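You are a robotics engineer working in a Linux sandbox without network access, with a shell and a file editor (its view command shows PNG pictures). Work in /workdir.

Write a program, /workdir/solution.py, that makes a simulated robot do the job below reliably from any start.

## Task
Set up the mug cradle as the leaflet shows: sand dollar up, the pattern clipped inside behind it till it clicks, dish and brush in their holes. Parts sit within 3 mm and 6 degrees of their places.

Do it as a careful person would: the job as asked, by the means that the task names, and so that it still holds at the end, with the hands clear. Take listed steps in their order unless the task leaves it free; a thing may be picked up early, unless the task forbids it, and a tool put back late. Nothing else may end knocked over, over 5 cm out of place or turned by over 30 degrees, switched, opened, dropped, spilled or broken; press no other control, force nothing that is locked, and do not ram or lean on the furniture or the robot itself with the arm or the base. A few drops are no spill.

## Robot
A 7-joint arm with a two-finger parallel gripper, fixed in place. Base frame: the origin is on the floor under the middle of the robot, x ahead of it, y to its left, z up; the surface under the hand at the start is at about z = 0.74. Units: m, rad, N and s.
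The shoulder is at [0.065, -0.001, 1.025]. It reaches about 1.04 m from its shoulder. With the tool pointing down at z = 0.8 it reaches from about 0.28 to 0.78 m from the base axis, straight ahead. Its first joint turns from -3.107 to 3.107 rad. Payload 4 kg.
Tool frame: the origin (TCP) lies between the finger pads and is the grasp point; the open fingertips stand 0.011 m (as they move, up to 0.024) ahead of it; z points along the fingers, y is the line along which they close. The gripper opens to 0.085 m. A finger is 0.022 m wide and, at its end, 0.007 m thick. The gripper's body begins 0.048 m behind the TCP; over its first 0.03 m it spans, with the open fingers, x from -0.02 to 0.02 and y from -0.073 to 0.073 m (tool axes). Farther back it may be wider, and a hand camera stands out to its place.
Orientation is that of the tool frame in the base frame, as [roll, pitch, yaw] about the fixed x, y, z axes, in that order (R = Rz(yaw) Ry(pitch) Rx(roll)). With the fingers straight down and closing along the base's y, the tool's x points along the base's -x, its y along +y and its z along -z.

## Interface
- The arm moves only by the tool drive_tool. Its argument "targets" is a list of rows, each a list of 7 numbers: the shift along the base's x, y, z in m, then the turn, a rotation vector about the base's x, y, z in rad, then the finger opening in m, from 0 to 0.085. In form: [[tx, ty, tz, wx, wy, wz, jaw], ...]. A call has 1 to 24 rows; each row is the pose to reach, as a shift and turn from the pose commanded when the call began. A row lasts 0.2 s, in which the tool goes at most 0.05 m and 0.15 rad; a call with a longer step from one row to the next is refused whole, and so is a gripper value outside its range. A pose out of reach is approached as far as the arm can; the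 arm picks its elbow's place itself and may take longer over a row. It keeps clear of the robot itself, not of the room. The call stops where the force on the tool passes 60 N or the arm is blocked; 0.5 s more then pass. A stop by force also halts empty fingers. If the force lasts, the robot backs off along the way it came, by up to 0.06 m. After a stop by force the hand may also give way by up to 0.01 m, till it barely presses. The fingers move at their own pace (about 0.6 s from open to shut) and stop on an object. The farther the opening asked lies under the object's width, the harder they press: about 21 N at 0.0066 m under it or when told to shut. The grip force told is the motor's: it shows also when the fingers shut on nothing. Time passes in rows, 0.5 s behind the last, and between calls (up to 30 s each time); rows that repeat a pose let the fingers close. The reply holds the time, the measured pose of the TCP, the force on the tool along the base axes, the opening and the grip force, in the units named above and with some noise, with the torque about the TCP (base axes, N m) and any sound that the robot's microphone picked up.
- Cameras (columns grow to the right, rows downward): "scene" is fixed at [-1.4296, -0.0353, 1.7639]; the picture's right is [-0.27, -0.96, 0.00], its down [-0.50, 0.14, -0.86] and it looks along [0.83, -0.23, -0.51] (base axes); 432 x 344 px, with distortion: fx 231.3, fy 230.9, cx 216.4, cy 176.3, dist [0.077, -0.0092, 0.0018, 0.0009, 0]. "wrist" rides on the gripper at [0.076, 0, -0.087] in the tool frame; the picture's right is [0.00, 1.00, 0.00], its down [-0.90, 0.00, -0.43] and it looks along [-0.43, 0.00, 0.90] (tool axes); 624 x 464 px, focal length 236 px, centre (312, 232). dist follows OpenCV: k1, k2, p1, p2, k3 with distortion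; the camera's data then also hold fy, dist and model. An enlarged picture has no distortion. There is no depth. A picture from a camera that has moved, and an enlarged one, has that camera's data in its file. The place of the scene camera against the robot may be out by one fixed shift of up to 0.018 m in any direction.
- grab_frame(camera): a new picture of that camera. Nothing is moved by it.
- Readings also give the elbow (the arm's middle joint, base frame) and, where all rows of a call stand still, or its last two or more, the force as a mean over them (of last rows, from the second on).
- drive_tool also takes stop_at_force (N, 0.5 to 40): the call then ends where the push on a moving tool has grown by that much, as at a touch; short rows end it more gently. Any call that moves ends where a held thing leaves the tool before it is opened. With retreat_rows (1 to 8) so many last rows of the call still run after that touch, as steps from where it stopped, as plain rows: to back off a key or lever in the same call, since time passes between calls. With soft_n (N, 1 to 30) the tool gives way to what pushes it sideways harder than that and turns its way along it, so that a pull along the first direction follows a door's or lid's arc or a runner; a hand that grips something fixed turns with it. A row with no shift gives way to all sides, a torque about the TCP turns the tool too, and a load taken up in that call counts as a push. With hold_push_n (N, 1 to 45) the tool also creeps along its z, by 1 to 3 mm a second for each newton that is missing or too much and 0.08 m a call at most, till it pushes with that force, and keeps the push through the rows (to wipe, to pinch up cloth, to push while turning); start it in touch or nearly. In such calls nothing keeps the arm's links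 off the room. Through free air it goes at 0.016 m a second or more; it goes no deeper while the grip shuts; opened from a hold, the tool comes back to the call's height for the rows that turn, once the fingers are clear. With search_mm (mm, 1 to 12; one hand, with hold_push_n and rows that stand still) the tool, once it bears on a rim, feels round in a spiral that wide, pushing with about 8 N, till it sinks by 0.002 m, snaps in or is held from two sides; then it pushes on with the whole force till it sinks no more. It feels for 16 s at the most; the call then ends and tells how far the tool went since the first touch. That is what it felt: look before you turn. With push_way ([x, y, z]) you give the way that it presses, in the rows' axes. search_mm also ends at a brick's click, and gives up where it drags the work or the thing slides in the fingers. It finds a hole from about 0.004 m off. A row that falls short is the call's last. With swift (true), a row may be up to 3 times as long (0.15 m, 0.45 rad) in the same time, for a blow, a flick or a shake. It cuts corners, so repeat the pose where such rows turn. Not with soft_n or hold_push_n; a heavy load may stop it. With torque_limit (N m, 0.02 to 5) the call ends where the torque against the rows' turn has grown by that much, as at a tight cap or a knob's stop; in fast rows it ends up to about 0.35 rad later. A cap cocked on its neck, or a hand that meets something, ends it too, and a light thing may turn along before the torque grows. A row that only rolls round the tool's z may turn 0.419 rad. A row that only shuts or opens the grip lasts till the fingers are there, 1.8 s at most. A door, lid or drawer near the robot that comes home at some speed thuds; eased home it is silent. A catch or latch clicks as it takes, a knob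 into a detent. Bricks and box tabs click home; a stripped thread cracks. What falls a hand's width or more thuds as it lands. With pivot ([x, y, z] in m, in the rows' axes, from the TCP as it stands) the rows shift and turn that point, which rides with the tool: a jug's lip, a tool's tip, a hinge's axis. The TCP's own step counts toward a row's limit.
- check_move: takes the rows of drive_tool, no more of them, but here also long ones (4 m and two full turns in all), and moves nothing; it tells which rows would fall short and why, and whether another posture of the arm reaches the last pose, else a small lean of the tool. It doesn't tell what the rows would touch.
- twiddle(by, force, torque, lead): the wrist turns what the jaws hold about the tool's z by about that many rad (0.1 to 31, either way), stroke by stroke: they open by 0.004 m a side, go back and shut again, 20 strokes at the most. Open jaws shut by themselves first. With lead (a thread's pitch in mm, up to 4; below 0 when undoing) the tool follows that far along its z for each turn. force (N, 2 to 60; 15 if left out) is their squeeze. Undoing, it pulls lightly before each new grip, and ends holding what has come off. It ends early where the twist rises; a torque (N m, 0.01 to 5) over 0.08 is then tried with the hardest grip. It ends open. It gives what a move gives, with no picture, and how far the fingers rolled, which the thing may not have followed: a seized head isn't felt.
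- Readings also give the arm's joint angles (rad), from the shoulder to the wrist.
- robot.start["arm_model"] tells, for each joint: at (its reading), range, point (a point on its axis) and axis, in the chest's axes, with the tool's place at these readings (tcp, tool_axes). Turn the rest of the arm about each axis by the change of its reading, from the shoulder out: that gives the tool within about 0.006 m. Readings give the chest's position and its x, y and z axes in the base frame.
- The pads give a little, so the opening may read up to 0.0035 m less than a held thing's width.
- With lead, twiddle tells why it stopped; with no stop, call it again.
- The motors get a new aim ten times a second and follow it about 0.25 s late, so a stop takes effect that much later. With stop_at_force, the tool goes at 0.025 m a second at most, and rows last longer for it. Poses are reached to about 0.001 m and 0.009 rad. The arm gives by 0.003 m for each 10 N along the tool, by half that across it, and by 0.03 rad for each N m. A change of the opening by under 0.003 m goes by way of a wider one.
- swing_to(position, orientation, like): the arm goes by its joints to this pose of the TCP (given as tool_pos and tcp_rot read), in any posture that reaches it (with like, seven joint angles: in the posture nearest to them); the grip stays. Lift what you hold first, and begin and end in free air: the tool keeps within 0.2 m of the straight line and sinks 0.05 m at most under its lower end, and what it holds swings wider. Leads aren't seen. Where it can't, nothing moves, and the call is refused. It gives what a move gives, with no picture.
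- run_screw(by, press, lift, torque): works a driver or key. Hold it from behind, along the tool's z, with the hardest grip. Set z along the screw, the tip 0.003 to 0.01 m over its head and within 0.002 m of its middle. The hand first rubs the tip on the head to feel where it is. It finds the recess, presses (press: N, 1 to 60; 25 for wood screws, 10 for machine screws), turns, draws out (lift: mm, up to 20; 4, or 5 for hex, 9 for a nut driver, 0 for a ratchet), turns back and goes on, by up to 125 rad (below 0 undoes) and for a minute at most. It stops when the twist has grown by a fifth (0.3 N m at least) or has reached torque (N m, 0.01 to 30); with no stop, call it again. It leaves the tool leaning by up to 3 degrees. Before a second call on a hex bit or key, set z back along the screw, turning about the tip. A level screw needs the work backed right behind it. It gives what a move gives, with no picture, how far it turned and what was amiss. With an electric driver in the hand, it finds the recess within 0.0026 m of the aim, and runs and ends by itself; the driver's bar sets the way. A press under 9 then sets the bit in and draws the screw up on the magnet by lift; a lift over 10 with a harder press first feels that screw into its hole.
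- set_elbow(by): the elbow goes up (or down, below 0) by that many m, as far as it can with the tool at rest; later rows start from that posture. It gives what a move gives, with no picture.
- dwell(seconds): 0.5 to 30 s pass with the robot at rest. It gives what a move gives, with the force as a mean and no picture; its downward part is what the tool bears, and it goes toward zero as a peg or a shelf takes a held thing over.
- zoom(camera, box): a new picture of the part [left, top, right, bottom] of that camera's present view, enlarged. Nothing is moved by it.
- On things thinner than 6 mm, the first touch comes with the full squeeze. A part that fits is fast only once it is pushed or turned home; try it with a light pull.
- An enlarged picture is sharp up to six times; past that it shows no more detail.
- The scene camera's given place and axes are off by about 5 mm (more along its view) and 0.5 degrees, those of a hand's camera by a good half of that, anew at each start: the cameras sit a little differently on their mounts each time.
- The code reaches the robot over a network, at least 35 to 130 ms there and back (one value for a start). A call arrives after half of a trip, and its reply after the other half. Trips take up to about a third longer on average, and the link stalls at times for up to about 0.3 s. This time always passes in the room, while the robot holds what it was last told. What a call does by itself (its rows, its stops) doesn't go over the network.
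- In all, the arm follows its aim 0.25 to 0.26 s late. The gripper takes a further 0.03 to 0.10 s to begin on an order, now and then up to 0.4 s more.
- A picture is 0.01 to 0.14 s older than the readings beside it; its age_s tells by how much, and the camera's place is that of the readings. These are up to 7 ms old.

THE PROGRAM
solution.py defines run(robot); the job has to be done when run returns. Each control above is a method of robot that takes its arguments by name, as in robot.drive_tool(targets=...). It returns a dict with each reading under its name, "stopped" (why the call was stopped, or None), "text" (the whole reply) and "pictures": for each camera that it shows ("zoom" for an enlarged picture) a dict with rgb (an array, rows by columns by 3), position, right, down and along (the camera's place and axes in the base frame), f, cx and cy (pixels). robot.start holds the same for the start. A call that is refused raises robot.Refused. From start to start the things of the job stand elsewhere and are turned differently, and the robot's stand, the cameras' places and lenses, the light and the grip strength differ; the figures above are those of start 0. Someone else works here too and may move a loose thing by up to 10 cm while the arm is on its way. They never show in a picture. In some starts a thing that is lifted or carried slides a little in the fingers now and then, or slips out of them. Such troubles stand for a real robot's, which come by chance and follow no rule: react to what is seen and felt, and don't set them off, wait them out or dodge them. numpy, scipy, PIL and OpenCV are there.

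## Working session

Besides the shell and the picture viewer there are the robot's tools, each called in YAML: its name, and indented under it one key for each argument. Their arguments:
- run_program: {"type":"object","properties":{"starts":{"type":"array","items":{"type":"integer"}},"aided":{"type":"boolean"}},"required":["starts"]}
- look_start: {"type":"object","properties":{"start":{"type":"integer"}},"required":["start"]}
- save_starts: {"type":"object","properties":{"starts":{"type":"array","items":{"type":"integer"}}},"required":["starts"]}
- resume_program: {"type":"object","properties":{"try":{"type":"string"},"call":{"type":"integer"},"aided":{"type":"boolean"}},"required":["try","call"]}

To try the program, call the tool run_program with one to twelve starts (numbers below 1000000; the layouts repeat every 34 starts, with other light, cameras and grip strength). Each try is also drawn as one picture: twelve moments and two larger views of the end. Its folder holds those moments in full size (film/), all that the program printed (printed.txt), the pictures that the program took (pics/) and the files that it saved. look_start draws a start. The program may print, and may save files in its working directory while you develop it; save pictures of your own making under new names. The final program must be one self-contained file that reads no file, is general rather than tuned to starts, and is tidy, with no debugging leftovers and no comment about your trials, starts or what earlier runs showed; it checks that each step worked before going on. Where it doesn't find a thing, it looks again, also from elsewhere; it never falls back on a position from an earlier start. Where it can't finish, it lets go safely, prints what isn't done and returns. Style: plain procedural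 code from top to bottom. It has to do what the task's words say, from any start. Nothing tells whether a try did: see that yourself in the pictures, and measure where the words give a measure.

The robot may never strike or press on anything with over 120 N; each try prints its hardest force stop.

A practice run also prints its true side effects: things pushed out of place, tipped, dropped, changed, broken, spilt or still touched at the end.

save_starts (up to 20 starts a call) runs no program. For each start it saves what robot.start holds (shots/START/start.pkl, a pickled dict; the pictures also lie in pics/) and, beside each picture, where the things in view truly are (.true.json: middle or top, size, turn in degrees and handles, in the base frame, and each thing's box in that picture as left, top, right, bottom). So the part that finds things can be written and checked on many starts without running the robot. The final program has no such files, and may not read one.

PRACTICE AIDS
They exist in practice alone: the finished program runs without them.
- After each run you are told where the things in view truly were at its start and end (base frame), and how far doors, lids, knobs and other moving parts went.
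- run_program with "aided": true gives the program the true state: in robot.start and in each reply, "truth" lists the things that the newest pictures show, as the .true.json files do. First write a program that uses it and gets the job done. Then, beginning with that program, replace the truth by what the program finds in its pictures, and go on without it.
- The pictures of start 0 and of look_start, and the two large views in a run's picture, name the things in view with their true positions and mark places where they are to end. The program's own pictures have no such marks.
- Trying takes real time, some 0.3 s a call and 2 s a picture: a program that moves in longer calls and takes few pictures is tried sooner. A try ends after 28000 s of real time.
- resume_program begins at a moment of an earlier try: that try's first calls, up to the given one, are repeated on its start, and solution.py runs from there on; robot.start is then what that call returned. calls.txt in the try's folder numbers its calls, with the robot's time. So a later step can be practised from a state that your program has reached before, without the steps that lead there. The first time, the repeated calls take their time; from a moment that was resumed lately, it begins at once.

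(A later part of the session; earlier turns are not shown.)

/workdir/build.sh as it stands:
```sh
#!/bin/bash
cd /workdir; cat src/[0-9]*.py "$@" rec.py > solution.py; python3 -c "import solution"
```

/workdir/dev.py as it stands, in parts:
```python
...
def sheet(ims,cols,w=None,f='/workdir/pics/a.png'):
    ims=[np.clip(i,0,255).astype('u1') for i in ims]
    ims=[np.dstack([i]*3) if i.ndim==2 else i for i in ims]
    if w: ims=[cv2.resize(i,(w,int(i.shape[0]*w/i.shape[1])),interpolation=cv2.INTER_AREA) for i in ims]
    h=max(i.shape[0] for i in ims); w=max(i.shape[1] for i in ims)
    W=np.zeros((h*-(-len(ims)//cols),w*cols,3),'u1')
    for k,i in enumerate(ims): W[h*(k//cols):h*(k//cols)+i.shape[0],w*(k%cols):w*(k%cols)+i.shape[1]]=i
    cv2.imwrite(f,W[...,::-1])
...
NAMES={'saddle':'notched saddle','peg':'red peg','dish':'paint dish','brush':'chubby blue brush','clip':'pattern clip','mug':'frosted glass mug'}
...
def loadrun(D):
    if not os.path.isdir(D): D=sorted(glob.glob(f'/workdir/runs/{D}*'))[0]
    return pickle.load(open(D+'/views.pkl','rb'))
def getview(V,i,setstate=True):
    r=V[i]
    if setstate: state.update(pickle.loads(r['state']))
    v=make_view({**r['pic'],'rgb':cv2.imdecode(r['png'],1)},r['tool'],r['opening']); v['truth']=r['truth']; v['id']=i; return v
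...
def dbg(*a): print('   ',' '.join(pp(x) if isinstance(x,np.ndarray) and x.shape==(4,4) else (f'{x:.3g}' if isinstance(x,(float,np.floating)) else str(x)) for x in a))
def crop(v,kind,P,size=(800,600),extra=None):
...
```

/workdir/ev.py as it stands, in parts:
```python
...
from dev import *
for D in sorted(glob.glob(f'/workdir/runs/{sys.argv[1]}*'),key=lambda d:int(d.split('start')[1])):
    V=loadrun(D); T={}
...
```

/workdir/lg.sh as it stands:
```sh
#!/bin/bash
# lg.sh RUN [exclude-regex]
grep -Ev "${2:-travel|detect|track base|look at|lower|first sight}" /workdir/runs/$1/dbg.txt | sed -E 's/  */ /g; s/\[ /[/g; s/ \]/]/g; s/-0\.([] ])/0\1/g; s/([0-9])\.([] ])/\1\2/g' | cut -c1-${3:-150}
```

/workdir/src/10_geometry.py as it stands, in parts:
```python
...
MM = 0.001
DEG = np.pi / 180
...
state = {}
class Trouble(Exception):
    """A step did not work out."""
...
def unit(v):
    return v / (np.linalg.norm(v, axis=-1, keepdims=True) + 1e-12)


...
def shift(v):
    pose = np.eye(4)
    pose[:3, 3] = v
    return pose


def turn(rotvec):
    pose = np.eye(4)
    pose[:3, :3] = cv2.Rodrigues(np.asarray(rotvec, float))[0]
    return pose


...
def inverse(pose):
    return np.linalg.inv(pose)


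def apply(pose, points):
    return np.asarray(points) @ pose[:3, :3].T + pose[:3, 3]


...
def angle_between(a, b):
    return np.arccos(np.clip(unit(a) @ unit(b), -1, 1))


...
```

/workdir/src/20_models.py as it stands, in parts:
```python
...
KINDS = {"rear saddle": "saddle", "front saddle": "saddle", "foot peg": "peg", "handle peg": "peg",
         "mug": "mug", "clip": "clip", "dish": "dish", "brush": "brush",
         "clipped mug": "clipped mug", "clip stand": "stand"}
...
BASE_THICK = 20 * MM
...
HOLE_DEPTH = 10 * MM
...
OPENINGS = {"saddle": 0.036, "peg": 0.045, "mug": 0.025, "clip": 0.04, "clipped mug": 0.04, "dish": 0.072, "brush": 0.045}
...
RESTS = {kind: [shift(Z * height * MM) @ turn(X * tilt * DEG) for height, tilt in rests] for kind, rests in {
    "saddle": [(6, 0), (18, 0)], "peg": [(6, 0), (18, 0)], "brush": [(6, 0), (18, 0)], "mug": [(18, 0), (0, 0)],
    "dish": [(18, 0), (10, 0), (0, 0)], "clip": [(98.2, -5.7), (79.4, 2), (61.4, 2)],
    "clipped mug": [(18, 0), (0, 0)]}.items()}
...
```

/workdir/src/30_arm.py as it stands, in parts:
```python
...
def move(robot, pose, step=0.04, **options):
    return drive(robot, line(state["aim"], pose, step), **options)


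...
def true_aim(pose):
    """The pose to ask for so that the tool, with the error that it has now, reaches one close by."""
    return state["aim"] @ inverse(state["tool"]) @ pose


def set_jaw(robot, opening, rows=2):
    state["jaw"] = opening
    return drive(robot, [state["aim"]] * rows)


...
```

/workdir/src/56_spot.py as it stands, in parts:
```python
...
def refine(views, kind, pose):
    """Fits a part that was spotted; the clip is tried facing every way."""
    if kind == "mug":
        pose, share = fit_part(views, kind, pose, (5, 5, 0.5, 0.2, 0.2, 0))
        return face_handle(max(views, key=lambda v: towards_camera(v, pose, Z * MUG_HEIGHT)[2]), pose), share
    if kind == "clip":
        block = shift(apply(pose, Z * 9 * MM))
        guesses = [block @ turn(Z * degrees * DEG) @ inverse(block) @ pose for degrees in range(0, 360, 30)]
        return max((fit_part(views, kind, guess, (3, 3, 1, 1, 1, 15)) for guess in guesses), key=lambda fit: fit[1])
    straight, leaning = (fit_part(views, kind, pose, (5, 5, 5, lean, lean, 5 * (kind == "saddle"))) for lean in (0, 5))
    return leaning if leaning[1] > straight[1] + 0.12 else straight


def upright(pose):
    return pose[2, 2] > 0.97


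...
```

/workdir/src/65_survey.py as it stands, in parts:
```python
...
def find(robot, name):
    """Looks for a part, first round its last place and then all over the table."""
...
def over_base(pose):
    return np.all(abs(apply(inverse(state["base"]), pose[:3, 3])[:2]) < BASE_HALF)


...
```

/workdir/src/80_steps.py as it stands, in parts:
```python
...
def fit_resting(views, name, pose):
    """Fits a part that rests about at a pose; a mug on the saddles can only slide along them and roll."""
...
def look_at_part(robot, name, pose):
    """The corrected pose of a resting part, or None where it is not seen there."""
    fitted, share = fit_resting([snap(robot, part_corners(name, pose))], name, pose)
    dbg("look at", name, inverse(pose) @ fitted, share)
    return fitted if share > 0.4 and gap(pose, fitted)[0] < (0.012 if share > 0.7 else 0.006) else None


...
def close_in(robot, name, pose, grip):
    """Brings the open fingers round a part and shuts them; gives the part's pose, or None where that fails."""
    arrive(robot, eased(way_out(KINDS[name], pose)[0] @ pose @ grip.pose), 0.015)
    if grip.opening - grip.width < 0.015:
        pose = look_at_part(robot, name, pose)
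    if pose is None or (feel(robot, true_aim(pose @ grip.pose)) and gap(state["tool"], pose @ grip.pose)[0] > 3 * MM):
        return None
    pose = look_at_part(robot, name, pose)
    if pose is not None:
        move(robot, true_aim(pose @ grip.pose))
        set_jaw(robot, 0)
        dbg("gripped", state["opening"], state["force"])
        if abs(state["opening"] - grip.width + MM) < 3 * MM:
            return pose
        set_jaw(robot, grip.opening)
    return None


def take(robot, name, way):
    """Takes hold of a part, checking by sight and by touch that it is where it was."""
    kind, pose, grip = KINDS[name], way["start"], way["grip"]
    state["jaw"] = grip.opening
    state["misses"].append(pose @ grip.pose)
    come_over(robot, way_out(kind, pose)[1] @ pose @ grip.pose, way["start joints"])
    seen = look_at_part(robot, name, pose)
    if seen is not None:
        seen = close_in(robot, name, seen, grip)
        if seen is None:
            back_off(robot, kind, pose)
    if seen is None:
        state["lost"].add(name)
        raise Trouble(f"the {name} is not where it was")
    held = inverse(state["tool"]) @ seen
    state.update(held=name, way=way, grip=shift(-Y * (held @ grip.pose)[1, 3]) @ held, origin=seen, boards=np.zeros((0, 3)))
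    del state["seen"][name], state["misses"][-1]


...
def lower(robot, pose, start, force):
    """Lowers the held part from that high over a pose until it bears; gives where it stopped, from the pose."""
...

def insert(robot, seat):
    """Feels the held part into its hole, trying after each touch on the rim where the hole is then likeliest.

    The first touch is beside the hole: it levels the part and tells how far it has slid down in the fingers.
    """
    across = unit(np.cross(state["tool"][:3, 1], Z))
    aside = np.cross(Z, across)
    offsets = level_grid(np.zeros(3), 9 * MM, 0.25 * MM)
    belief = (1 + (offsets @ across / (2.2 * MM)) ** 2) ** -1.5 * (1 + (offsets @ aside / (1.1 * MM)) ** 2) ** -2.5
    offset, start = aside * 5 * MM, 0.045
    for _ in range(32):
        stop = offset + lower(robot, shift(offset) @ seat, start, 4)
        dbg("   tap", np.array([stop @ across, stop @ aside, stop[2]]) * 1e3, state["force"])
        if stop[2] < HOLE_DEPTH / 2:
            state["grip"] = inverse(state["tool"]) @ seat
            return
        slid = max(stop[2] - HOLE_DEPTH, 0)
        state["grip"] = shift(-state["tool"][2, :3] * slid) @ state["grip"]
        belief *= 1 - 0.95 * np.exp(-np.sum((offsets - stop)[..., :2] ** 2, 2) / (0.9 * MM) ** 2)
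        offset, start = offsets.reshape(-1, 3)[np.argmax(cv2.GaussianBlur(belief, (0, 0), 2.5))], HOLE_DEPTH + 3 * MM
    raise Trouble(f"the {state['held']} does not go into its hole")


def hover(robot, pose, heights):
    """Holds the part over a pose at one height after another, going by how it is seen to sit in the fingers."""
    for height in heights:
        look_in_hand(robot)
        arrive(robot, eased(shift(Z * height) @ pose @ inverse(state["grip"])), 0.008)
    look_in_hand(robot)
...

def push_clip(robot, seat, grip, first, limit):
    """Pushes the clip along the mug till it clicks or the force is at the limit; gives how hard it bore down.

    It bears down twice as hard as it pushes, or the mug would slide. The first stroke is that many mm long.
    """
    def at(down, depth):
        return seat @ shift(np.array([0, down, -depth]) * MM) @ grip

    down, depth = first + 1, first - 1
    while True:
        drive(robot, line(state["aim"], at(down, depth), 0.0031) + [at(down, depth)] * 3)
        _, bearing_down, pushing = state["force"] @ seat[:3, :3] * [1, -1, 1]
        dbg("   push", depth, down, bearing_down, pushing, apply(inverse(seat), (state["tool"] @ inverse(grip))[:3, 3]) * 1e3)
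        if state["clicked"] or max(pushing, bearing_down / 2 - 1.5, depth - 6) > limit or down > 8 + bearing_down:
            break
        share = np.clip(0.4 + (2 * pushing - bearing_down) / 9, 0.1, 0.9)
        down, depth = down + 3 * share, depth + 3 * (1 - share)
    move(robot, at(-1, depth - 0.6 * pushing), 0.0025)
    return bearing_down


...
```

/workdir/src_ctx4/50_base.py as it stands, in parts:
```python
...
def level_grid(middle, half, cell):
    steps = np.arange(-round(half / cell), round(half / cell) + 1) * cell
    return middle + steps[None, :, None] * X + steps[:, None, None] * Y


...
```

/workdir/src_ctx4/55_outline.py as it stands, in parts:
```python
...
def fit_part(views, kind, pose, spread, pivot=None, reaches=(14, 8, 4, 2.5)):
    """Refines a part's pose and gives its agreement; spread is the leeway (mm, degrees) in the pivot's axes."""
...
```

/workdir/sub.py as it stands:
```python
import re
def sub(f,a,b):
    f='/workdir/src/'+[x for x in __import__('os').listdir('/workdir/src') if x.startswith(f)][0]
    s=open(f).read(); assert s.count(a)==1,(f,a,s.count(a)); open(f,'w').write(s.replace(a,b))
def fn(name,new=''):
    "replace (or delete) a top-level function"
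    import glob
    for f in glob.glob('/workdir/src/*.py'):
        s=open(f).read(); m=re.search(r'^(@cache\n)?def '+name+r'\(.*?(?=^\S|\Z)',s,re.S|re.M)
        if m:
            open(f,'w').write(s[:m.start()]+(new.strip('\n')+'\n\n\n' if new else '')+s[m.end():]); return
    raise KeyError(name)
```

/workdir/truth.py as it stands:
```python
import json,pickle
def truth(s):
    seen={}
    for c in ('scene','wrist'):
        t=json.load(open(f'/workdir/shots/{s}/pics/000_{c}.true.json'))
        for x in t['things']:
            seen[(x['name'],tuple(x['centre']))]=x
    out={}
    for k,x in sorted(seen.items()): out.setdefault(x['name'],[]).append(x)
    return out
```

run_program:
  starts: [11,20,27,28,24,18]
  aided: true

```text
start 11: the program ran to its end; ended at 458 s after 255 calls; force stops 0; side effects: none; picture: runs/037_start11/film.png
truly, at the start (base frame, m): cradle base middle [0.252, 0.431, 0.75], turned 70.0 degrees; notched saddle middle [-0.026, 0.714, 0.779], turned -36.0 degrees; red peg middle [0.048, 0.586, 0.787], turned -36.0 degrees; notched saddle middle [0.022, 0.679, 0.779], turned -36.0 degrees; red peg middle [0.118, 0.684, 0.787], turned -36.0 degrees; frosted glass mug middle [0.465, 0.278, 0.805], turned -26.0 degrees; paint dish middle [0.425, 0.171, 0.77], turned -46.0 degrees; chubby blue brush middle [0.491, 0.109, 0.821], turned -46.0 degrees; pattern clip middle [0.619, 0.254, 0.816], turned -46.0 degrees; cradle parts board middle [0.031, 0.673, 0.749], turned -36.0 degrees
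truly, at the end (base frame, m): cradle base middle [0.252, 0.431, 0.75], turned 70.0 degrees; notched saddle middle [0.264, 0.426, 0.783], turned -110.0 degrees; red peg middle [0.174, 0.441, 0.791], turned -27.0 degrees; notched saddle middle [0.246, 0.378, 0.783], turned -110.0 degrees; red peg middle [0.231, 0.34, 0.791], turned -94.0 degrees; frosted glass mug middle [0.232, 0.398, 0.837], turned -20.0 degrees; paint dish middle [0.33, 0.495, 0.762], turned -96.0 degrees; chubby blue brush middle [0.229, 0.543, 0.825], turned 24.0 degrees; pattern clip middle [0.257, 0.409, 0.889], turned -20.0 degrees; mug board middle [0.489, 0.233, 0.789], turned -46.0 degrees
truly, parts that move: brown carton back bottom flap turns from 90 (shut) to 0 (open) degrees: 0 at the start, 0 to 0 on the way, 0 at the end
The cradle is set up.

start 20: the program ran to its end; ended at 449 s after 264 calls; force stops 0; side effects: none; picture: runs/037_start20/film.png
truly, at the start (base frame, m): cradle base middle [0.419, 0.465, 0.75], turned 44.0 degrees; notched saddle middle [0.101, 0.767, 0.779], turned -55.0 degrees; red peg middle [0.129, 0.622, 0.787], turned -55.0 degrees; notched saddle middle [0.135, 0.718, 0.779], turned -55.0 degrees; red peg middle [0.227, 0.691, 0.787], turned -55.0 degrees; frosted glass mug middle [0.56, 0.304, 0.805], turned -25.0 degrees; paint dish middle [0.522, 0.197, 0.77], turned -45.0 degrees; chubby blue brush middle [0.589, 0.136, 0.821], turned -45.0 degrees; pattern clip middle [0.714, 0.283, 0.816], turned -45.0 degrees; cradle parts board middle [0.141, 0.71, 0.749], turned -55.0 degrees
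truly, at the end (base frame, m): cradle base middle [0.419, 0.465, 0.75], turned 44.0 degrees; notched saddle middle [0.427, 0.456, 0.783], turned -136.0 degrees; red peg middle [0.353, 0.508, 0.791], turned -72.0 degrees; notched saddle middle [0.39, 0.42, 0.783], turned -136.0 degrees; red peg middle [0.361, 0.392, 0.791], turned -111.0 degrees; frosted glass mug middle [0.387, 0.446, 0.837], turned -46.0 degrees; paint dish middle [0.517, 0.49, 0.762], turned -102.0 degrees; chubby blue brush middle [0.449, 0.575, 0.825], turned -22.0 degrees; pattern clip middle [0.415, 0.444, 0.889], turned -46.0 degrees; mug board middle [0.586, 0.26, 0.789], turned -45.0 degrees
The cradle is set up.

start 27: the program ran to its end; ended at 496 s after 275 calls; force stops 0; side effects: none; picture: runs/037_start27/film.png
truly, at the start (base frame, m): cradle base middle [0.414, 0.417, 0.75], turned 55.0 degrees; notched saddle middle [0.121, 0.682, 0.779], turned -62.0 degrees; notched saddle middle [0.15, 0.629, 0.779], turned -62.0 degrees; frosted glass mug middle [0.575, 0.246, 0.805], turned -30.0 degrees; paint dish middle [0.528, 0.142, 0.77], turned -50.0 degrees; chubby blue brush middle [0.59, 0.077, 0.821], turned -50.0 degrees; pattern clip middle [0.727, 0.212, 0.816], turned -50.0 degrees; mug board middle [0.597, 0.2, 0.789], turned -50.0 degrees; leaflet middle [0.605, 0.612, 0.873], turned -43.0 degrees
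truly, at the end (base frame, m): cradle base middle [0.414, 0.417, 0.75], turned 55.0 degrees; notched saddle middle [0.425, 0.411, 0.784], turned -125.0 degrees; red peg middle [0.371, 0.335, 0.791], turned -68.0 degrees; notched saddle middle [0.394, 0.368, 0.783], turned -125.0 degrees; red peg middle [0.34, 0.448, 0.791], turned -87.0 degrees; frosted glass mug middle [0.387, 0.393, 0.837], turned -35.0 degrees; paint dish middle [0.506, 0.46, 0.762], turned -78.0 degrees; chubby blue brush middle [0.421, 0.532, 0.825], turned 6.0 degrees; pattern clip middle [0.414, 0.397, 0.89], turned -35.0 degrees; mug board middle [0.596, 0.199, 0.789], turned -50.0 degrees
Trouble: the dish is not where it was.
The cradle is set up.

start 28: the program ran to its end; ended at 554 s after 315 calls; force stops 0; side effects: none; picture: runs/037_start28/film.png
truly, at the start (base frame, m): cradle base middle [0.447, 0.361, 0.75], turned 48.0 degrees; notched saddle middle [0.111, 0.66, 0.779], turned -36.0 degrees; red peg middle [0.186, 0.533, 0.787], turned -36.0 degrees; notched saddle middle [0.16, 0.625, 0.779], turned -36.0 degrees; red peg middle [0.256, 0.63, 0.787], turned -36.0 degrees; frosted glass mug middle [0.624, 0.233, 0.805], turned -137.0 degrees; paint dish middle [0.564, 0.099, 0.77], turned -43.0 degrees; chubby blue brush middle [0.634, 0.042, 0.821], turned -43.0 degrees; pattern clip middle [0.753, 0.193, 0.816], turned -43.0 degrees; cradle parts board middle [0.168, 0.619, 0.749], turned -36.0 degrees
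truly, at the end (base frame, m): cradle base middle [0.447, 0.361, 0.75], turned 48.0 degrees; notched saddle middle [0.456, 0.352, 0.783], turned -132.0 degrees; red peg middle [0.395, 0.284, 0.791], turned 61.0 degrees; notched saddle middle [0.421, 0.314, 0.783], turned -132.0 degrees; red peg middle [0.377, 0.399, 0.791], turned -106.0 degrees; frosted glass mug middle [0.418, 0.34, 0.837], turned -42.0 degrees; paint dish middle [0.544, 0.393, 0.762], turned -55.0 degrees; chubby blue brush middle [0.467, 0.474, 0.825], turned 26.0 degrees; pattern clip middle [0.445, 0.341, 0.889], turned -42.0 degrees; mug board middle [0.626, 0.165, 0.789], turned -43.0 degrees
Trouble: the foot peg slipped out of the fingers.
The cradle is set up.

start 24: the program ran to its end; ended at 693 s after 420 calls; force stops 0; side effects: none; picture: runs/037_start24/film.png
truly, at the start (base frame, m): cradle base middle [0.39, 0.422, 0.75], turned -127.0 degrees; notched saddle middle [0.131, 0.73, 0.779], turned -51.0 degrees; red peg middle [0.17, 0.587, 0.787], turned -51.0 degrees; notched saddle middle [0.169, 0.683, 0.779], turned -51.0 degrees; red peg middle [0.263, 0.663, 0.787], turned -51.0 degrees; frosted glass mug middle [0.602, 0.298, 0.805], turned -67.0 degrees; paint dish middle [0.547, 0.165, 0.77], turned -51.0 degrees; chubby blue brush middle [0.608, 0.098, 0.821], turned -51.0 degrees; pattern clip middle [0.748, 0.231, 0.816], turned -51.0 degrees; cradle parts board middle [0.175, 0.675, 0.749], turned -51.0 degrees
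truly, at the end (base frame, m): cradle base middle [0.39, 0.422, 0.75], turned -127.0 degrees; notched saddle middle [0.38, 0.429, 0.784], turned -127.0 degrees; red peg middle [0.435, 0.502, 0.791], turned -97.0 degrees; notched saddle middle [0.411, 0.471, 0.783], turned -127.0 degrees; red peg middle [0.462, 0.389, 0.791], turned -98.0 degrees; frosted glass mug middle [0.418, 0.446, 0.837], turned 143.0 degrees; paint dish middle [0.296, 0.383, 0.762], turned 22.0 degrees; chubby blue brush middle [0.379, 0.308, 0.825], turned -37.0 degrees; pattern clip middle [0.391, 0.443, 0.89], turned 143.0 degrees; leaflet middle [0.617, 0.638, 0.873], turned -49.0 degrees; cradle parts board middle [0.175, 0.676, 0.749], turned -51.0 degrees
Trouble: the foot peg does not go into its hole.
The cradle is set up.

start 18: the program ran to its end; ended at 644 s after 364 calls; force stops 0; side effects: none; picture: runs/037_start18/film.png
truly, at the start (base frame, m): cradle base middle [0.246, 0.486, 0.75], turned -45.0 degrees; notched saddle middle [-0.044, 0.751, 0.779], turned -48.0 degrees; red peg middle [0.002, 0.611, 0.787], turned -48.0 degrees; notched saddle middle [-0.004, 0.707, 0.779], turned -48.0 degrees; red peg middle [0.091, 0.691, 0.787], turned -48.0 degrees; frosted glass mug middle [0.419, 0.304, 0.805], turned -25.0 degrees; paint dish middle [0.38, 0.197, 0.77], turned -45.0 degrees; chubby blue brush middle [0.448, 0.136, 0.821], turned -45.0 degrees; pattern clip middle [0.573, 0.283, 0.816], turned -45.0 degrees; mug board middle [0.444, 0.26, 0.789], turned -45.0 degrees; leaflet middle [0.463, 0.709, 0.873], turned -56.0 degrees; cradle parts board middle [0.003, 0.699, 0.749], turned -48.0 degrees
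truly, at the end (base frame, m): cradle base middle [0.246, 0.487, 0.75], turned -45.0 degrees; notched saddle middle [0.238, 0.478, 0.783], turned 135.0 degrees; red peg middle [0.289, 0.554, 0.791], turned -93.0 degrees; notched saddle middle [0.201, 0.515, 0.783], turned 135.0 degrees; red peg middle [0.173, 0.543, 0.791], turned 106.0 degrees; frosted glass mug middle [0.227, 0.517, 0.837], turned -135.0 degrees; paint dish middle [0.272, 0.389, 0.762], turned -130.0 degrees; chubby blue brush middle [0.357, 0.46, 0.825], turned 11.0 degrees; pattern clip middle [0.226, 0.489, 0.89], turned -135.0 degrees; cradle parts board middle [0.003, 0.699, 0.749], turned -48.0 degrees
Trouble: the foot peg slipped out of the fingers.
Trouble: the arm met something on its way.
The cradle is set up.
```

```bash
cd /workdir && cp -r src src_ctx4b; cat > sm.py <<'E'
# compact summary of runs
from dev import *
import re
for R in sorted(glob.glob(f'runs/{sys.argv[1]}*')):
    if not os.path.isdir(R): continue
    L=open(R+'/dbg.txt').read().split('\n'); out=[]; taps=0
    for l in L:
        if 'PLAN' in l or 'SLIDE' in l:
            if taps: out[-1]+=f'{taps}'
            taps=0; m=re.search(r'PLAN ([a-z ]+) (True|False|\d)',l); out.append(''.join(w[0] for w in m[1].split())+('^' if m[2]=='True' else '') if m else 'slide')
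        taps+=' tap ' in l
        if 'TROUBLE' in l or 'REFUSED' in l or 'pop' in l or 'Traceback' in l: out.append('<'+l[1:l.find(']')]+' '+l[l.find(']')+2:].replace('TROUBLE the ','')[:26]+'>')
    if taps: out[-1]+=f'{taps}'
    F=[(np.linalg.norm(eval(m[1])),l.split()[0]) for l in open(R+'/log.txt') if (m:=re.search(r' F(\[.*?\])',l)) and 'push_clip' not in l]
    print(R[5:],' '.join(out),'Fmax %.0f@%s'%max(F))
    V=loadrun(R); T={}
    if V[-1]['truth']:
        for r in V[-3:]:
            for x in r['truth']: T[(x['name'],round(x['centre'][0]*50),round(x['centre'][1]*50))]=x
        b=[x for x in T.values() if x['name']=='cradle base'][0]; B=shift([*b['centre'][:2],0.76])@turn(Z*b['yaw']*DEG)
        print('     ',' '.join(f"{x['name'].split()[-1]}({p[0]:.1f},{p[1]:.1f})t{x['tilt']}" if x['name'][-3:] in('mug','lip') else f"{x['name'].split()[-1][0]}t{x['tilt']}" for x in T.values() if x['name'] in NAMES.values() for p in [apply(inverse(B),x['centre'])*1e3]))
E
python3 sm.py 037; ./lg.sh 037_start27 'track|inspect' | grep -B6 -A4 TROUBLE; ./lg.sh 037_start18 'track|inspect' | grep -B6 -A3 "arm met"
```

```text
037_start11 rs3 fs3 fp3 hp2 m c <c162 v45 REFUSED swing_to it found > p d2 b3 Fmax 4@128
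      st0 pt0 st0 pt1 mug(-37.9,7.5)t83 dt0 bt0 clip(-19.0,-12.2)t83
037_start18 rs4 fs4 fp <c80 v20 foot peg slipped out of th> <c81 v20 arm met something on its w> fp2 hp6 m m c p d2 b4 cm Fmax 4@200
      st0 pt0 st0 pt180 mug(-34.6,7.8)t83 dt0 bt0 clip(-15.6,-12.7)t83
037_start20 rs2 fs3 fp2 hp8 m c p d2 b3 Fmax 4@146
      st0 pt0 st0 pt0 mug(-36.2,8.6)t83 dt0 bt0 clip(-17.5,-12.3)t83
037_start24 rs2 fs2 fp <c162 v21 foot peg does not go into >40 hp2 m m c p cm d2 b3 Fmax 4@240
      st1 pt0 st0 pt0 mug(-36.0,7.9)t82 dt0 bt0 clip(-17.4,-11.8)t82
037_start27 rs2 fs2 fp2 hp2 m^ m c p d <c218 v65 dish is not where it was> d2 b2 Fmax 4@122
      st1 pt0 st0 pt0 mug(-35.1,8.4)t82 dt0 bt0 clip(-16.4,-11.5)t82
037_start28 rs2 fs2 fp <c64 v20 foot peg slipped out of th> fp3 hp2 m c p cm d2 b2 Fmax 4@64
      st0 pt180 st0 pt0 mug(-35.0,7.5)t83 dt0 bt0 clip(-16.2,-11.9)t83
[c207 v61] travel 20 0 0.03363 [1.4 0.4 0 1.45 0.44 1.43 1.84]
[c209 v62] travel 15 0 0.06221 [0.62 0.41 0 1.49 -0.18 1.27 1.24]
[c211 v63] travel 9 0 0.0682 [-0.21 0.3 0 2.07 -0.84 1.2 1.99]
[c213 v64] PLAN dish False 0.7187 [0 0 33.2] [180 0 90] [0.29 0.62 0 1.63 0 0.9 1.28] [0.8 0.96 0 0.95 0 1.23 -0.02]
[c213 v64] travel 11 0.2 0.003434 [0.29 0.62 0 1.63 0 0.9 1.28]
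[c215 v65] look at dish [-1.4 0.4 0] [0 0 0] 1
[c218 v65] TROUBLE the dish is not where it was
[c218 v65] travel 10 0 0.01532 [0.86 0.29 0 1.55 0.44 1.33 1.49]
[c220 v66] travel 14 0 0.07179 [0.12 0.39 0 1.49 -0.14 1.24 0.88]
[c222 v67] travel 14 0 0.07153 [-0.54 0.04 0 2.07 -0.72 1.07 0.35]
[c224 v68] detect dish [584.7 159.9 757.4] [0 0 0] 1
[c76 v20] look at foot peg [0.1 0 0] [0 0 0] 0.9266
[c78 v20] gripped 0.0162 [0.18 0.24 -0.12]
[c79 v20] travel 10 0 0.006731 [1.37 0.71 0 1.34 0.01 1.09 -0.58]
[c80 v20] TROUBLE the foot peg slipped out of the fingers
[c80 v20] travel 14 0.2 0.0003954 [0.89 0.22 0 1.67 -0.46 1.12 -1.23]
[c80 v20] ! ['stopped in row 1: the held thing left the tool; the commanded pose is now the measured one']
[c81 v20] TROUBLE the arm met something on its way
[c81 v20] travel 14 0.2 0.0003592 [0.89 0.22 0 1.67 -0.46 1.12 -1.23]
[c83 v21] travel 14 0 0.06014 [1.46 0.49 0 1.32 0.09 1.27 -0.57]
[c85 v22] travel 27 0 0.05939 [1.9 0.68 0 0.99 0.48 1.65 2.28]
```

```bash
cd /workdir && ./lg.sh 037_start24 'inspect' 100| grep -A58 "PLAN foot" | awk '/tap/{printf "%s %s %s; ",$4,$5,$6; next}{print}' | head -30
```

```text
[c56 v18] PLAN foot peg False 0.4217 [0 1.4 69.8] [180 15 90] [1.51 0.77 -0.01 1.27 0.3 1.07 1.66] [
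[c56 v18] travel 9 0 0.0008491 [1.51 0.77 -0.01 1.27 0.3 1.07 1.66]
[c58 v19] look at foot peg [0.3 2.1 0] [0 0 0] 1
[c61 v20] look at foot peg [0.1 1.9 0] [0 0 0] 0.8073
[c63 v20] gripped 0.0161 [0.39 -0.1 0.54]
[c64 v20] travel 13 0.2 0.006707 [1.06 0.9 0 0.98 0.28 1.3 1.36]
[c66 v21] track base True [-0.4 0 0] [0 0 0] 1
[0.89 5 12.01]; [-0.88 0.1 9.89]; [0.42 0.6 9.89]; [-0.28 -0.18 10]; [1.4 -0.78 9.81]; [-0.98 0.49 9.9]; [1.47 1.15 10.01]; [-2.34 0.42 9.2]; [1.61 1.11 10.09]; [2.2 0.17 9.9]; [0.99 -0.54 9.99]; [-1.32 -1.23 10.1]; [-4.06 -0.32 7.87]; [4.06 -0.26 9.5]; [-1.97 -0.39 9.19]; [2.07 0.06 10.09]; [-1.05 0.56 9.71]; [-0.84 -2.6 9.49]; [-2.83 0.06 8.41]; [-0.59 -0.8 9.79]; [2.89 -0.21 9.51]; [-4.87 0.97 9.29]; [4.44 -0.67 9.71]; [0.25 0.52 9.99]; [6.06 -0.17 9.71]; [-5.98 -0.16 9.92]; [-0.21 -0.73 9.7]; [4.62 1.67 9.63]; [-2.92 0.19 8.7]; [2.76 -0.08 9.9]; [0.21 2.01 9.5]; [0.14 -2.38 9.71]; [c162 v21] TROUBLE the foot peg does not go into its hole
[c163 v21] travel 3 0 0.00671 [1.06 0.9 0 0.97 0.28 1.31 1.36]
[c165 v22] track base True [0 0 0] [0 0 0] 0.9897
[0.44 4.58 9.9]; [-0.22 -0.11 9.8]; [1.43 -1.43 9.41]; [1.6 -0.63 9.52]; [-0.57 -0.71 9.7]; [-0.91 0.31 9.53]; [1.07 0.77 9.7]; [-2.81 -0.93 -0.3]; [c192 v23] look at foot peg [-0.3 -0.7 0] [0 0 0] 1
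[c192 v23] PLAN handle peg False 0.6621 [0 1.4 69.8] [180 15 90] [1.38 1 0 0.79 0.26 1.27 1.87] [0.9
[c192 v23] travel 9 0 0.002751 [1.38 1 0 0.79 0.26 1.27 1.87]
[c194 v24] look at handle peg [0.4 1 0] [0 0 0] 1
[c197 v25] look at handle peg [0 0.6 0] [0 0 0] 0.8241
[c199 v25] gripped 0.0158 [-0.11 -0.08 0.04]
[c200 v25] travel 19 0.26 0.003 [0.91 0.72 -0.01 1.35 0.3 1.08 1.44]
[c202 v26] track base True [0.3 0.2 0] [0 0 0.1] 0.959
[0.57 6.28 10.35]; 
```

```bash
cd /workdir; sed -n '214,219p' runs/037_start27/log.txt | cut -c1-230; cat > t2.py <<'E'
from dev import *
V=loadrun('037_start27'); last=None
for i,r in enumerate(V):
    d=[x['centre'] for x in r['truth'] or [] if 'dish' in x['name']]
    if d and d!=last: print(i,r['call'],d); last=d
E={}
for R in sorted(glob.glob('runs/037*')+glob.glob('runs/031*')):
    if not os.path.isdir(R): continue
    V=loadrun(R); S=[pickle.loads(r['state']) for r in V]; got=set()
    for i,s in enumerate(S):
        n=s['held']
        if n and n not in got and KINDS[n] in('saddle','peg','dish','brush'):
            got.add(n); O=s['origin']; T=[x for x in V[i-1]['truth'] if x['name']==NAMES[KINDS[n]]]
            if not T: continue
            x=min(T,key=lambda x:np.linalg.norm(x['centre'][:2]-O[:2,3])); e=(O[:3,3]-[*x['centre'][:2],x['foot_top_z'][0]])*1e3
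            a=unit(np.cross(V[i-1]['tool'][:3,1],Z)); E.setdefault(KINDS[n],[]).append((round(e@a,1),round(e[2],1)))
for k,e in E.items(): print(k,' '.join(f'{a}/{z}' for a,z in e))
E
python3 t2.py
```

```text
214 drive 13  t382.4 p[0.5275, 0.1428, 0.8645] F[-0.2, 0.0, -0.7] M[0.08, 0.01, 0.02] o0.0718 g0.1 q[ 0.6  0.6  0.4  1.6 -0.3  0.9  1.5]  ['mean force: [0.34, -0.17, -0.42]'] take/come_over/travel/drive
215 zoom 0 {'camera': 'wrist', 'box': [233, 159, 402, 285]}  fetch/take/look_at_part/snap
216 drive 5  t384.1 p[0.5272, 0.1423, 0.8227] F[-0.1, -0.4, 0.2] M[-0.02, 0.0, -0.01] o0.0718 g0.1 q[ 0.5  0.7  0.4  1.7 -0.3  0.8  1.6]  ['mean force: [0.0, 0.09, -0.47]'] take/close_in/arrive/drive
217 drive 7 {'stop_at_force': 5} t386.3 p[0.5262, 0.1424, 0.7973] F[-0.9, -0.7, 0.6] M[0.03, -0.03, -0.03] o0.0718 g0.1 q[ 0.5  0.7  0.4  1.7 -0.3  0.8  1.6] stopped in row 7: the force on the tool changed by as much as was asked;
218 drive 9  t388.7 p[0.5265, 0.1423, 0.8672] F[0.1, -0.4, 0.5] M[0.01, -0.01, -0.01] o0.0718 g0.1 q[ 0.5  0.6  0.4  1.6 -0.3  0.9  1.5]  ['mean force: [-0.13, -0.18, 0.46]'] fetch/take/back_off/drive
219 drive 12  t391.7 p[0.4311, 0.2333, 1.0615] F[0.6, 0.0, 0.5] M[-0.01, -0.01, -0.03] o0.0718 g0.1 q[1.1 0.3 0.3 1.6 0.3 1.3 1.6]  ['mean force: [-0.08, 0.08, 0.36]'] look_round/look_from/travel/drive
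0 1 [[0.528, 0.142, 0.77]]
54 176 [[0.527, 0.142, 0.77]]
66 220 [[0.584, 0.16, 0.77]]
71 235 [[0.506, 0.459, 0.832]]
72 244 [[0.506, 0.46, 0.762]]
saddle -0.3/-0.4 -0.4/-0.0 -0.0/0.1 -0.5/-0.7 0.4/-1.1 -0.1/-0.1 -0.5/0.1 -0.6/-0.5 -1.4/-0.3 -0.6/-1.0 -0.4/-1.2 -0.2/0.8 -0.2/1.0 -1.2/-0.1 -0.7/0.7 -1.9/1.4 1.1/2.0 -0.3/-0.3 -0.1/-0.5 -0.2/1.0 -0.1/1.6 -0.4/-1.4 0.2/-1.4 -0.1/0.7 -0.5/0.7
peg -1.0/0.4 0.2/0.2 -0.4/-0.3 2.5/-0.2 -4.8/0.7 -1.7/0.6 -0.4/-0.0 -1.0/0.6 -0.9/-0.4 0.7/-0.4 -5.4/1.3 -1.4/1.4 -1.6/0.3 -1.6/0.7 -42.1/10.8 -2.9/1.4 -0.7/0.4 0.2/0.1 -4.2/1.7 -1.7/1.3 0.6/-0.2 0.2/-0.1 -41.2/10.7 -0.7/1.1
dish -0.9/0.4 -0.5/0.3 -0.9/0.5 -0.6/0.8 -0.8/-0.5 0.2/0.1 -0.1/0.5 0.7/-0.4 -0.3/-0.6 0.1/-0.4
brush 1.0/0.3 1.7/0.3 0.7/0.0 3.4/-0.4 1.2/-0.1 1.5/-0.0 0.2/-0.1 1.6/0.1 1.1/0.6 2.7/0.2
```

```bash
cd /workdir && cat > t2.py <<'E'
from dev import *
ims=[]
for R in sorted(glob.glob('runs/037*')+glob.glob('runs/031*')):
    if not os.path.isdir(R): continue
    V=loadrun(R); S=[pickle.loads(r['state']) for r in V]; got=set()
    for i,s in enumerate(S):
        n=s['held']
        if n and n not in got and KINDS[n] in('peg','brush'):
            got.add(n); O=s['origin']; k=KINDS[n]; T=[x for x in V[i-1]['truth'] if x['name']==NAMES[k]]
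            if not T or O[2,2]<0.9: continue
            x=min(T,key=lambda x:np.linalg.norm(x['centre'][:2]-O[:2,3])); c=np.array(x['centre']); mid=Z*(0.041 if k=='peg' else 0.075)
            far,near=getview(V,i-2),getview(V,i-1); P=state['seen'][n]; a=unit(np.cross(near['tool'][:3,1],Z))
            P0=shift([*apply(P,mid)[:2],0.746]); F,s1=fit_resting([far],n,P0); N,s2=fit_resting([near],n,F)
            e=[(apply(Q,mid)-c)@a*1e3 for Q in (P,O,F,N)]
            print(R[5:],k,f"tilt {np.degrees(angle_between(near['tool'][:3,2],-Z)):.0f} lean {np.degrees(angle_between(P[:3,2],Z)):.1f}",np.round(e,1),f'{s1:.2f} {s2:.2f}')
            if abs(e[1])>2.7 and len(ims)<8: ims+=[crop(far,k,F,(260,260)),crop(near,k,O,(260,260))]
sheet(ims,4)
E
python3 t2.py
```

```text
031_start12 peg tilt 15 lean 0.6 [ 0.3 -1.2  0.1 -0.6] 1.00 0.98
031_start12 peg tilt 15 lean 0.6 [ 0.2 -0.  -0.1  0.1] 1.00 0.99
031_start12 brush tilt 1 lean 0.3 [-0.3  0.7 -0.7  0.8] 0.66 0.78
031_start16 peg tilt 15 lean 0.3 [-0.5 -0.2 -0.4 -0.6] 1.00 0.99
031_start16 peg tilt 2 lean 2.4 [ 0.5  0.8 -1.  -0.9] 1.00 0.83
031_start16 brush tilt 0 lean 0.6 [-1.1  1.6 -0.4  1.8] 0.66 0.78
031_start24 peg tilt 13 lean 2.6 [-1.7 -3.4 -1.2 -1. ] 1.00 0.87
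031_start24 peg tilt 15 lean 0.2 [-0.  -1.6 -0.4 -0.5] 1.00 0.93
031_start26 peg tilt 15 lean 0.2 [ 0.3 -0.3 -0.5 -0.2] 1.00 1.00
031_start26 peg tilt 0 lean 0.1 [-0.1 -1.  -0.6 -0.5] 1.00 1.00
031_start26 brush tilt 1 lean 0.9 [ 0.   1.3 -0.1  1.6] 0.65 0.73
031_start8 peg tilt 1 lean 1.0 [-1.  -0.3 -0.6 -0.2] 1.00 0.93
031_start8 peg tilt 0 lean 0.2 [-0.4  0.7 -0.2  0.2] 1.00 0.94
031_start8 brush tilt 1 lean 1.0 [ 0.6  2.5 -0.2  1.8] 0.66 0.70
031_start9 peg tilt 13 lean 2.6 [-1.6 -3.6 -0.3  0. ] 0.99 0.89
031_start9 peg tilt 0 lean 0.2 [ 0.6 -1.5 -0.   0. ] 0.99 0.93
037_start11 peg tilt 15 lean 0.0 [-0.  -1.6 -0.9 -0.9] 1.00 0.76
037_start11 peg tilt 0 lean 0.0 [-0.4 -1.6 -0.5 -0.7] 0.99 0.97
037_start11 brush tilt 0 lean 0.0 [-0.3  1.2 -0.5  1.1] 0.66 0.68
037_start18 peg tilt 15 lean 0.0 [-1.  -2.9 -0.5 -0. ] 1.00 1.00
037_start18 brush tilt 0 lean 0.0 [-0.6  1.5 -0.2  1.4] 0.65 0.68
037_start20 peg tilt 15 lean 0.0 [ 0.4 -0.7  0.3  0. ] 1.00 0.91
037_start20 peg tilt 0 lean 0.0 [-0.3  0.2 -0.5  0.2] 1.00 0.69
037_start20 brush tilt 15 lean 0.0 [-0.8  0.2 -0.6  0.2] 0.61 0.59
037_start24 peg tilt 15 lean 0.0 [-0.2 -4.2 -0.9 -0.8] 1.00 0.96
037_start24 peg tilt 15 lean 0.0 [-0.2 -1.7 -0.1  0.7] 1.00 0.89
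037_start24 brush tilt 0 lean 0.0 [-0.3  1.6  0.1  1.7] 0.65 0.73
037_start27 peg tilt 15 lean 0.0 [-0.5  0.6 -0.3  0.2] 1.00 0.96
037_start27 peg tilt 15 lean 0.0 [-0.   0.2 -0.6 -0. ] 1.00 0.90
037_start27 brush tilt 0 lean 0.0 [-0.3  1.1  0.   1.5] 0.66 0.71
037_start28 peg tilt 0 lean 0.0 [-0.2 -0.7  0.1  0.4] 1.00 1.00
037_start28 brush tilt 0 lean 0.0 [0.1 2.7 0.6 2.8] 0.55 0.73
```

View /workdir/pics/a.png

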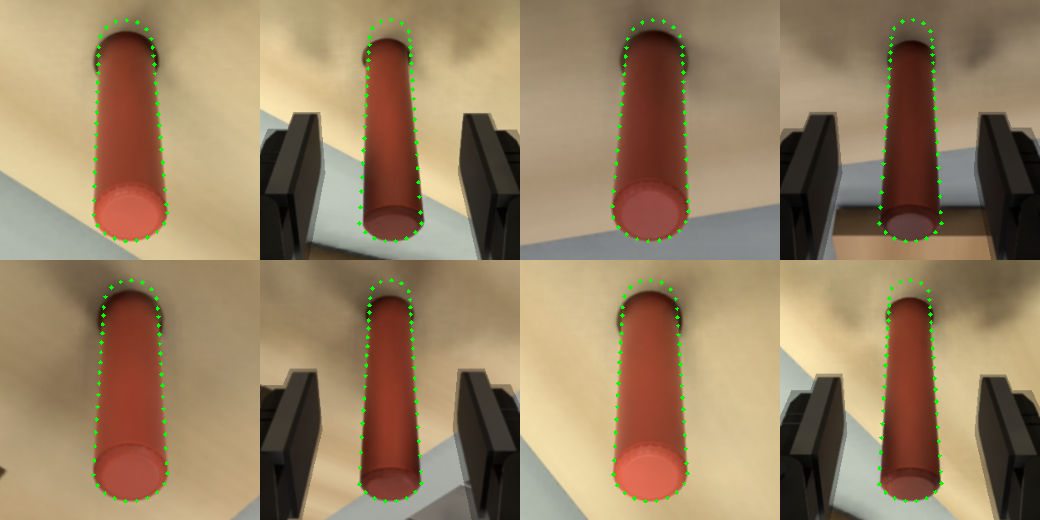

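```bash
cd /workdir && cat > e.py <<'E'
from sub import *
sub('56','''    straight, leaning = (fit_part(views, kind, pose, (5, 5, 5, lean, lean, 5 * (kind == "saddle"))) for lean in (0, 5))
    return leaning if leaning[1] > straight[1] + 0.12 else straight
''','''    spin = 5 * (kind == "saddle")
    (pose, share), leaning = (fit_part(views, kind, pose, (5, 5, 5, lean, lean, spin)) for lean in (0, 5))
    if leaning[1] > share + 0.12:
        return leaning
    levels = [BASE_THICK, BASE_THICK - HOLE_DEPTH] if over_base(pose) else [0] + [rest[2, 3] for rest in RESTS[kind]]
    rise = min((state["table"] + level - pose[2, 3] for level in levels), key=abs)
    if abs(rise) < 3 * MM:
        pose = fit_part(views, kind, shift(Z * rise) @ pose, (3, 3, 0, 0, 0, spin))[0]
    return pose, share
''')
sub('80','''    pose = look_at_part(robot, name, pose)
    if pose is not None:
        move(robot, true_aim(pose @ grip.pose))
''','''    if KINDS[name] not in ("peg", "brush") or not upright(pose):
        pose = look_at_part(robot, name, pose)
    if pose is not None:
        move(robot, true_aim(pose @ grip.pose))
''')
fn('insert','''
def insert(robot, seat):
    """Feels the held part into its hole, trying after each touch on the rim where the hole is then likeliest.

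    The first touch is beside the hole: it levels the part and tells how far it has slid down in the fingers.
    A touch lower than the others means that a chamfer has dipped into the hole close by.
    """
    across = unit(np.cross(state["tool"][:3, 1], Z))
    aside = np.cross(Z, across)
    offsets = level_grid(np.zeros(3), 9 * MM, 0.25 * MM)
    belief = (1 + (offsets @ across / (2.2 * MM)) ** 2) ** -1.5 * (1 + (offsets @ aside / (1.1 * MM)) ** 2) ** -2.5
    offset, start, heights = aside * 5 * MM, 0.045, []
    for _ in range(32):
        stop = offset + lower(robot, shift(offset) @ seat, start, 4)
        dbg("   tap", np.array([stop @ across, stop @ aside, stop[2]]) * 1e3, state["force"])
        if stop[2] < HOLE_DEPTH / 2:
            state["grip"] = inverse(state["tool"]) @ seat
            return
        state["grip"] = shift(-state["tool"][2, :3] * max(stop[2] - HOLE_DEPTH, 0)) @ state["grip"]
        heights.append(state["tool"][2, 3])
        distance = np.linalg.norm((offsets - stop)[..., :2], axis=2) / MM
        if KINDS[state["held"]] == "peg":
            dip = (max(np.median(heights), heights[0] - 0.3 * MM) - heights[-1]) / MM
            belief *= 0.1 + np.exp(-((dip - np.clip(2.3 - distance, 0, 1.8)) / 0.7) ** 2)
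        belief *= 1 - 0.95 * np.exp(-(distance / 0.9) ** 2)
        offset, start = offsets.reshape(-1, 3)[np.argmax(cv2.GaussianBlur(belief, (0, 0), 2.5))], HOLE_DEPTH + 3 * MM
    raise Trouble(f"the {state['held']} does not go into its hole")
''')
sub('80','''    A touch lower than the others means that a chamfer has dipped into the hole close by.''','''    Where a peg touches lower than before, its chamfer has dipped into the hole close by.''')
sub('65','''    state["lost"].add(name)
    for place in places:''','''    state["lost"].add(name)
    set_jaw(robot, OPENINGS[KINDS[name]])
    for place in places:''')
E
python3 e.py; ./build.sh; ./lg.sh 037_start11 'travel|track|tap|inspect (rear|front|hand|dish|brush)' 120 | grep -A30 "PLAN push" | grep -v "dish\|brush\|gripped"; ./lg.sh 037_start18 'travel|track|tap' 120| grep "inspect.*mug\|set down"
```

```text
[c179 v50] PLAN push 1.617 [0 -29.5 24.9] [-180 -72 90] [1.14 0.74 0 1.02 0.01 1.57 0.07]
[c181 v51] look at mug [0.4 0.2 -3] [0.1 0.1 -0.4] 0.9821
[c182 v52] look at clip [0.3 0.1 1.2] [0 -0.6 0.1] 0.6087
[c185 v52] push 7 9 9.568 4.687 [0.01 2.36 -2.82]
[c186 v52] push 8.864 10.14 13.01 4.673 [0.08 2.76 -3.02]
[c187 v52] push 11.56 10.44 13.63 6.868 [-0.18 1.98 -5.17]
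[c188 v52] push 13.33 11.67 16.28 7.415 [-0.02 2.21 -6.14]
[c189 v52] push 15.61 12.39 17.27 9.295 [0.18 1.95 -7.12]
[c190 v52] push 16.97 14.03 18.61 9.89 [0.15 2.12 -7.75]
[c191 v52] push 18.38 15.62 21.6 9.891 [0.12 2.34 -7.93]
[c191 v52] ! ['heard: snap']
[c192 v52] push 20.79 16.21 22.92 12.7 [0.08 2.11 -9.01]
[c196 v53] look at mug [0.3 0.2 -0.4] [0 0 0.3] 0.9576
[c202 v56] inspect foot peg [0.6 -0.5 0.8] [-0.8 -0.5 0.1] 0.9943
[c202 v56] inspect clipped mug [0.1 0.3 -2] [0.2 -0.1 0.2] 0.9806
[c254 v69] inspect foot peg [0.7 0.1 0] [-0.4 -0.5 0.1] 1
[c254 v69] inspect clipped mug [0.1 0.2 -2] [0.4 -0.2 -0.2] 0.987
[c182 v48] set down [0.91 1.3 -0.4] [1.3 0.4 -1.3]
[c191 v51] inspect mug [-0.1 -0.4 6.6] [0.5 -0.1 0.1] 0.9153
[c208 v56] set down [0.17 1.16 -0.17] [1.6 0.8 -0.5]
[c217 v59] inspect mug [0.2 -0.2 5.4] [0.3 0.1 0.9] 0.9728
[c269 v75] inspect clipped mug [-0.2 0.5 -1.2] [0.2 0.1 0.1] 0.9
[c337 v94] inspect clipped mug [0 0.1 4.1] [0.7 0.1 -0.1] 0.9107
[c354 v99] set down [0.77 -0.1 -0.71] [-1.1 -0.1 -1]
[c363 v102] inspect clipped mug [0.1 -0.1 0.7] [0.1 -0.1 0.1] 0.9348
```

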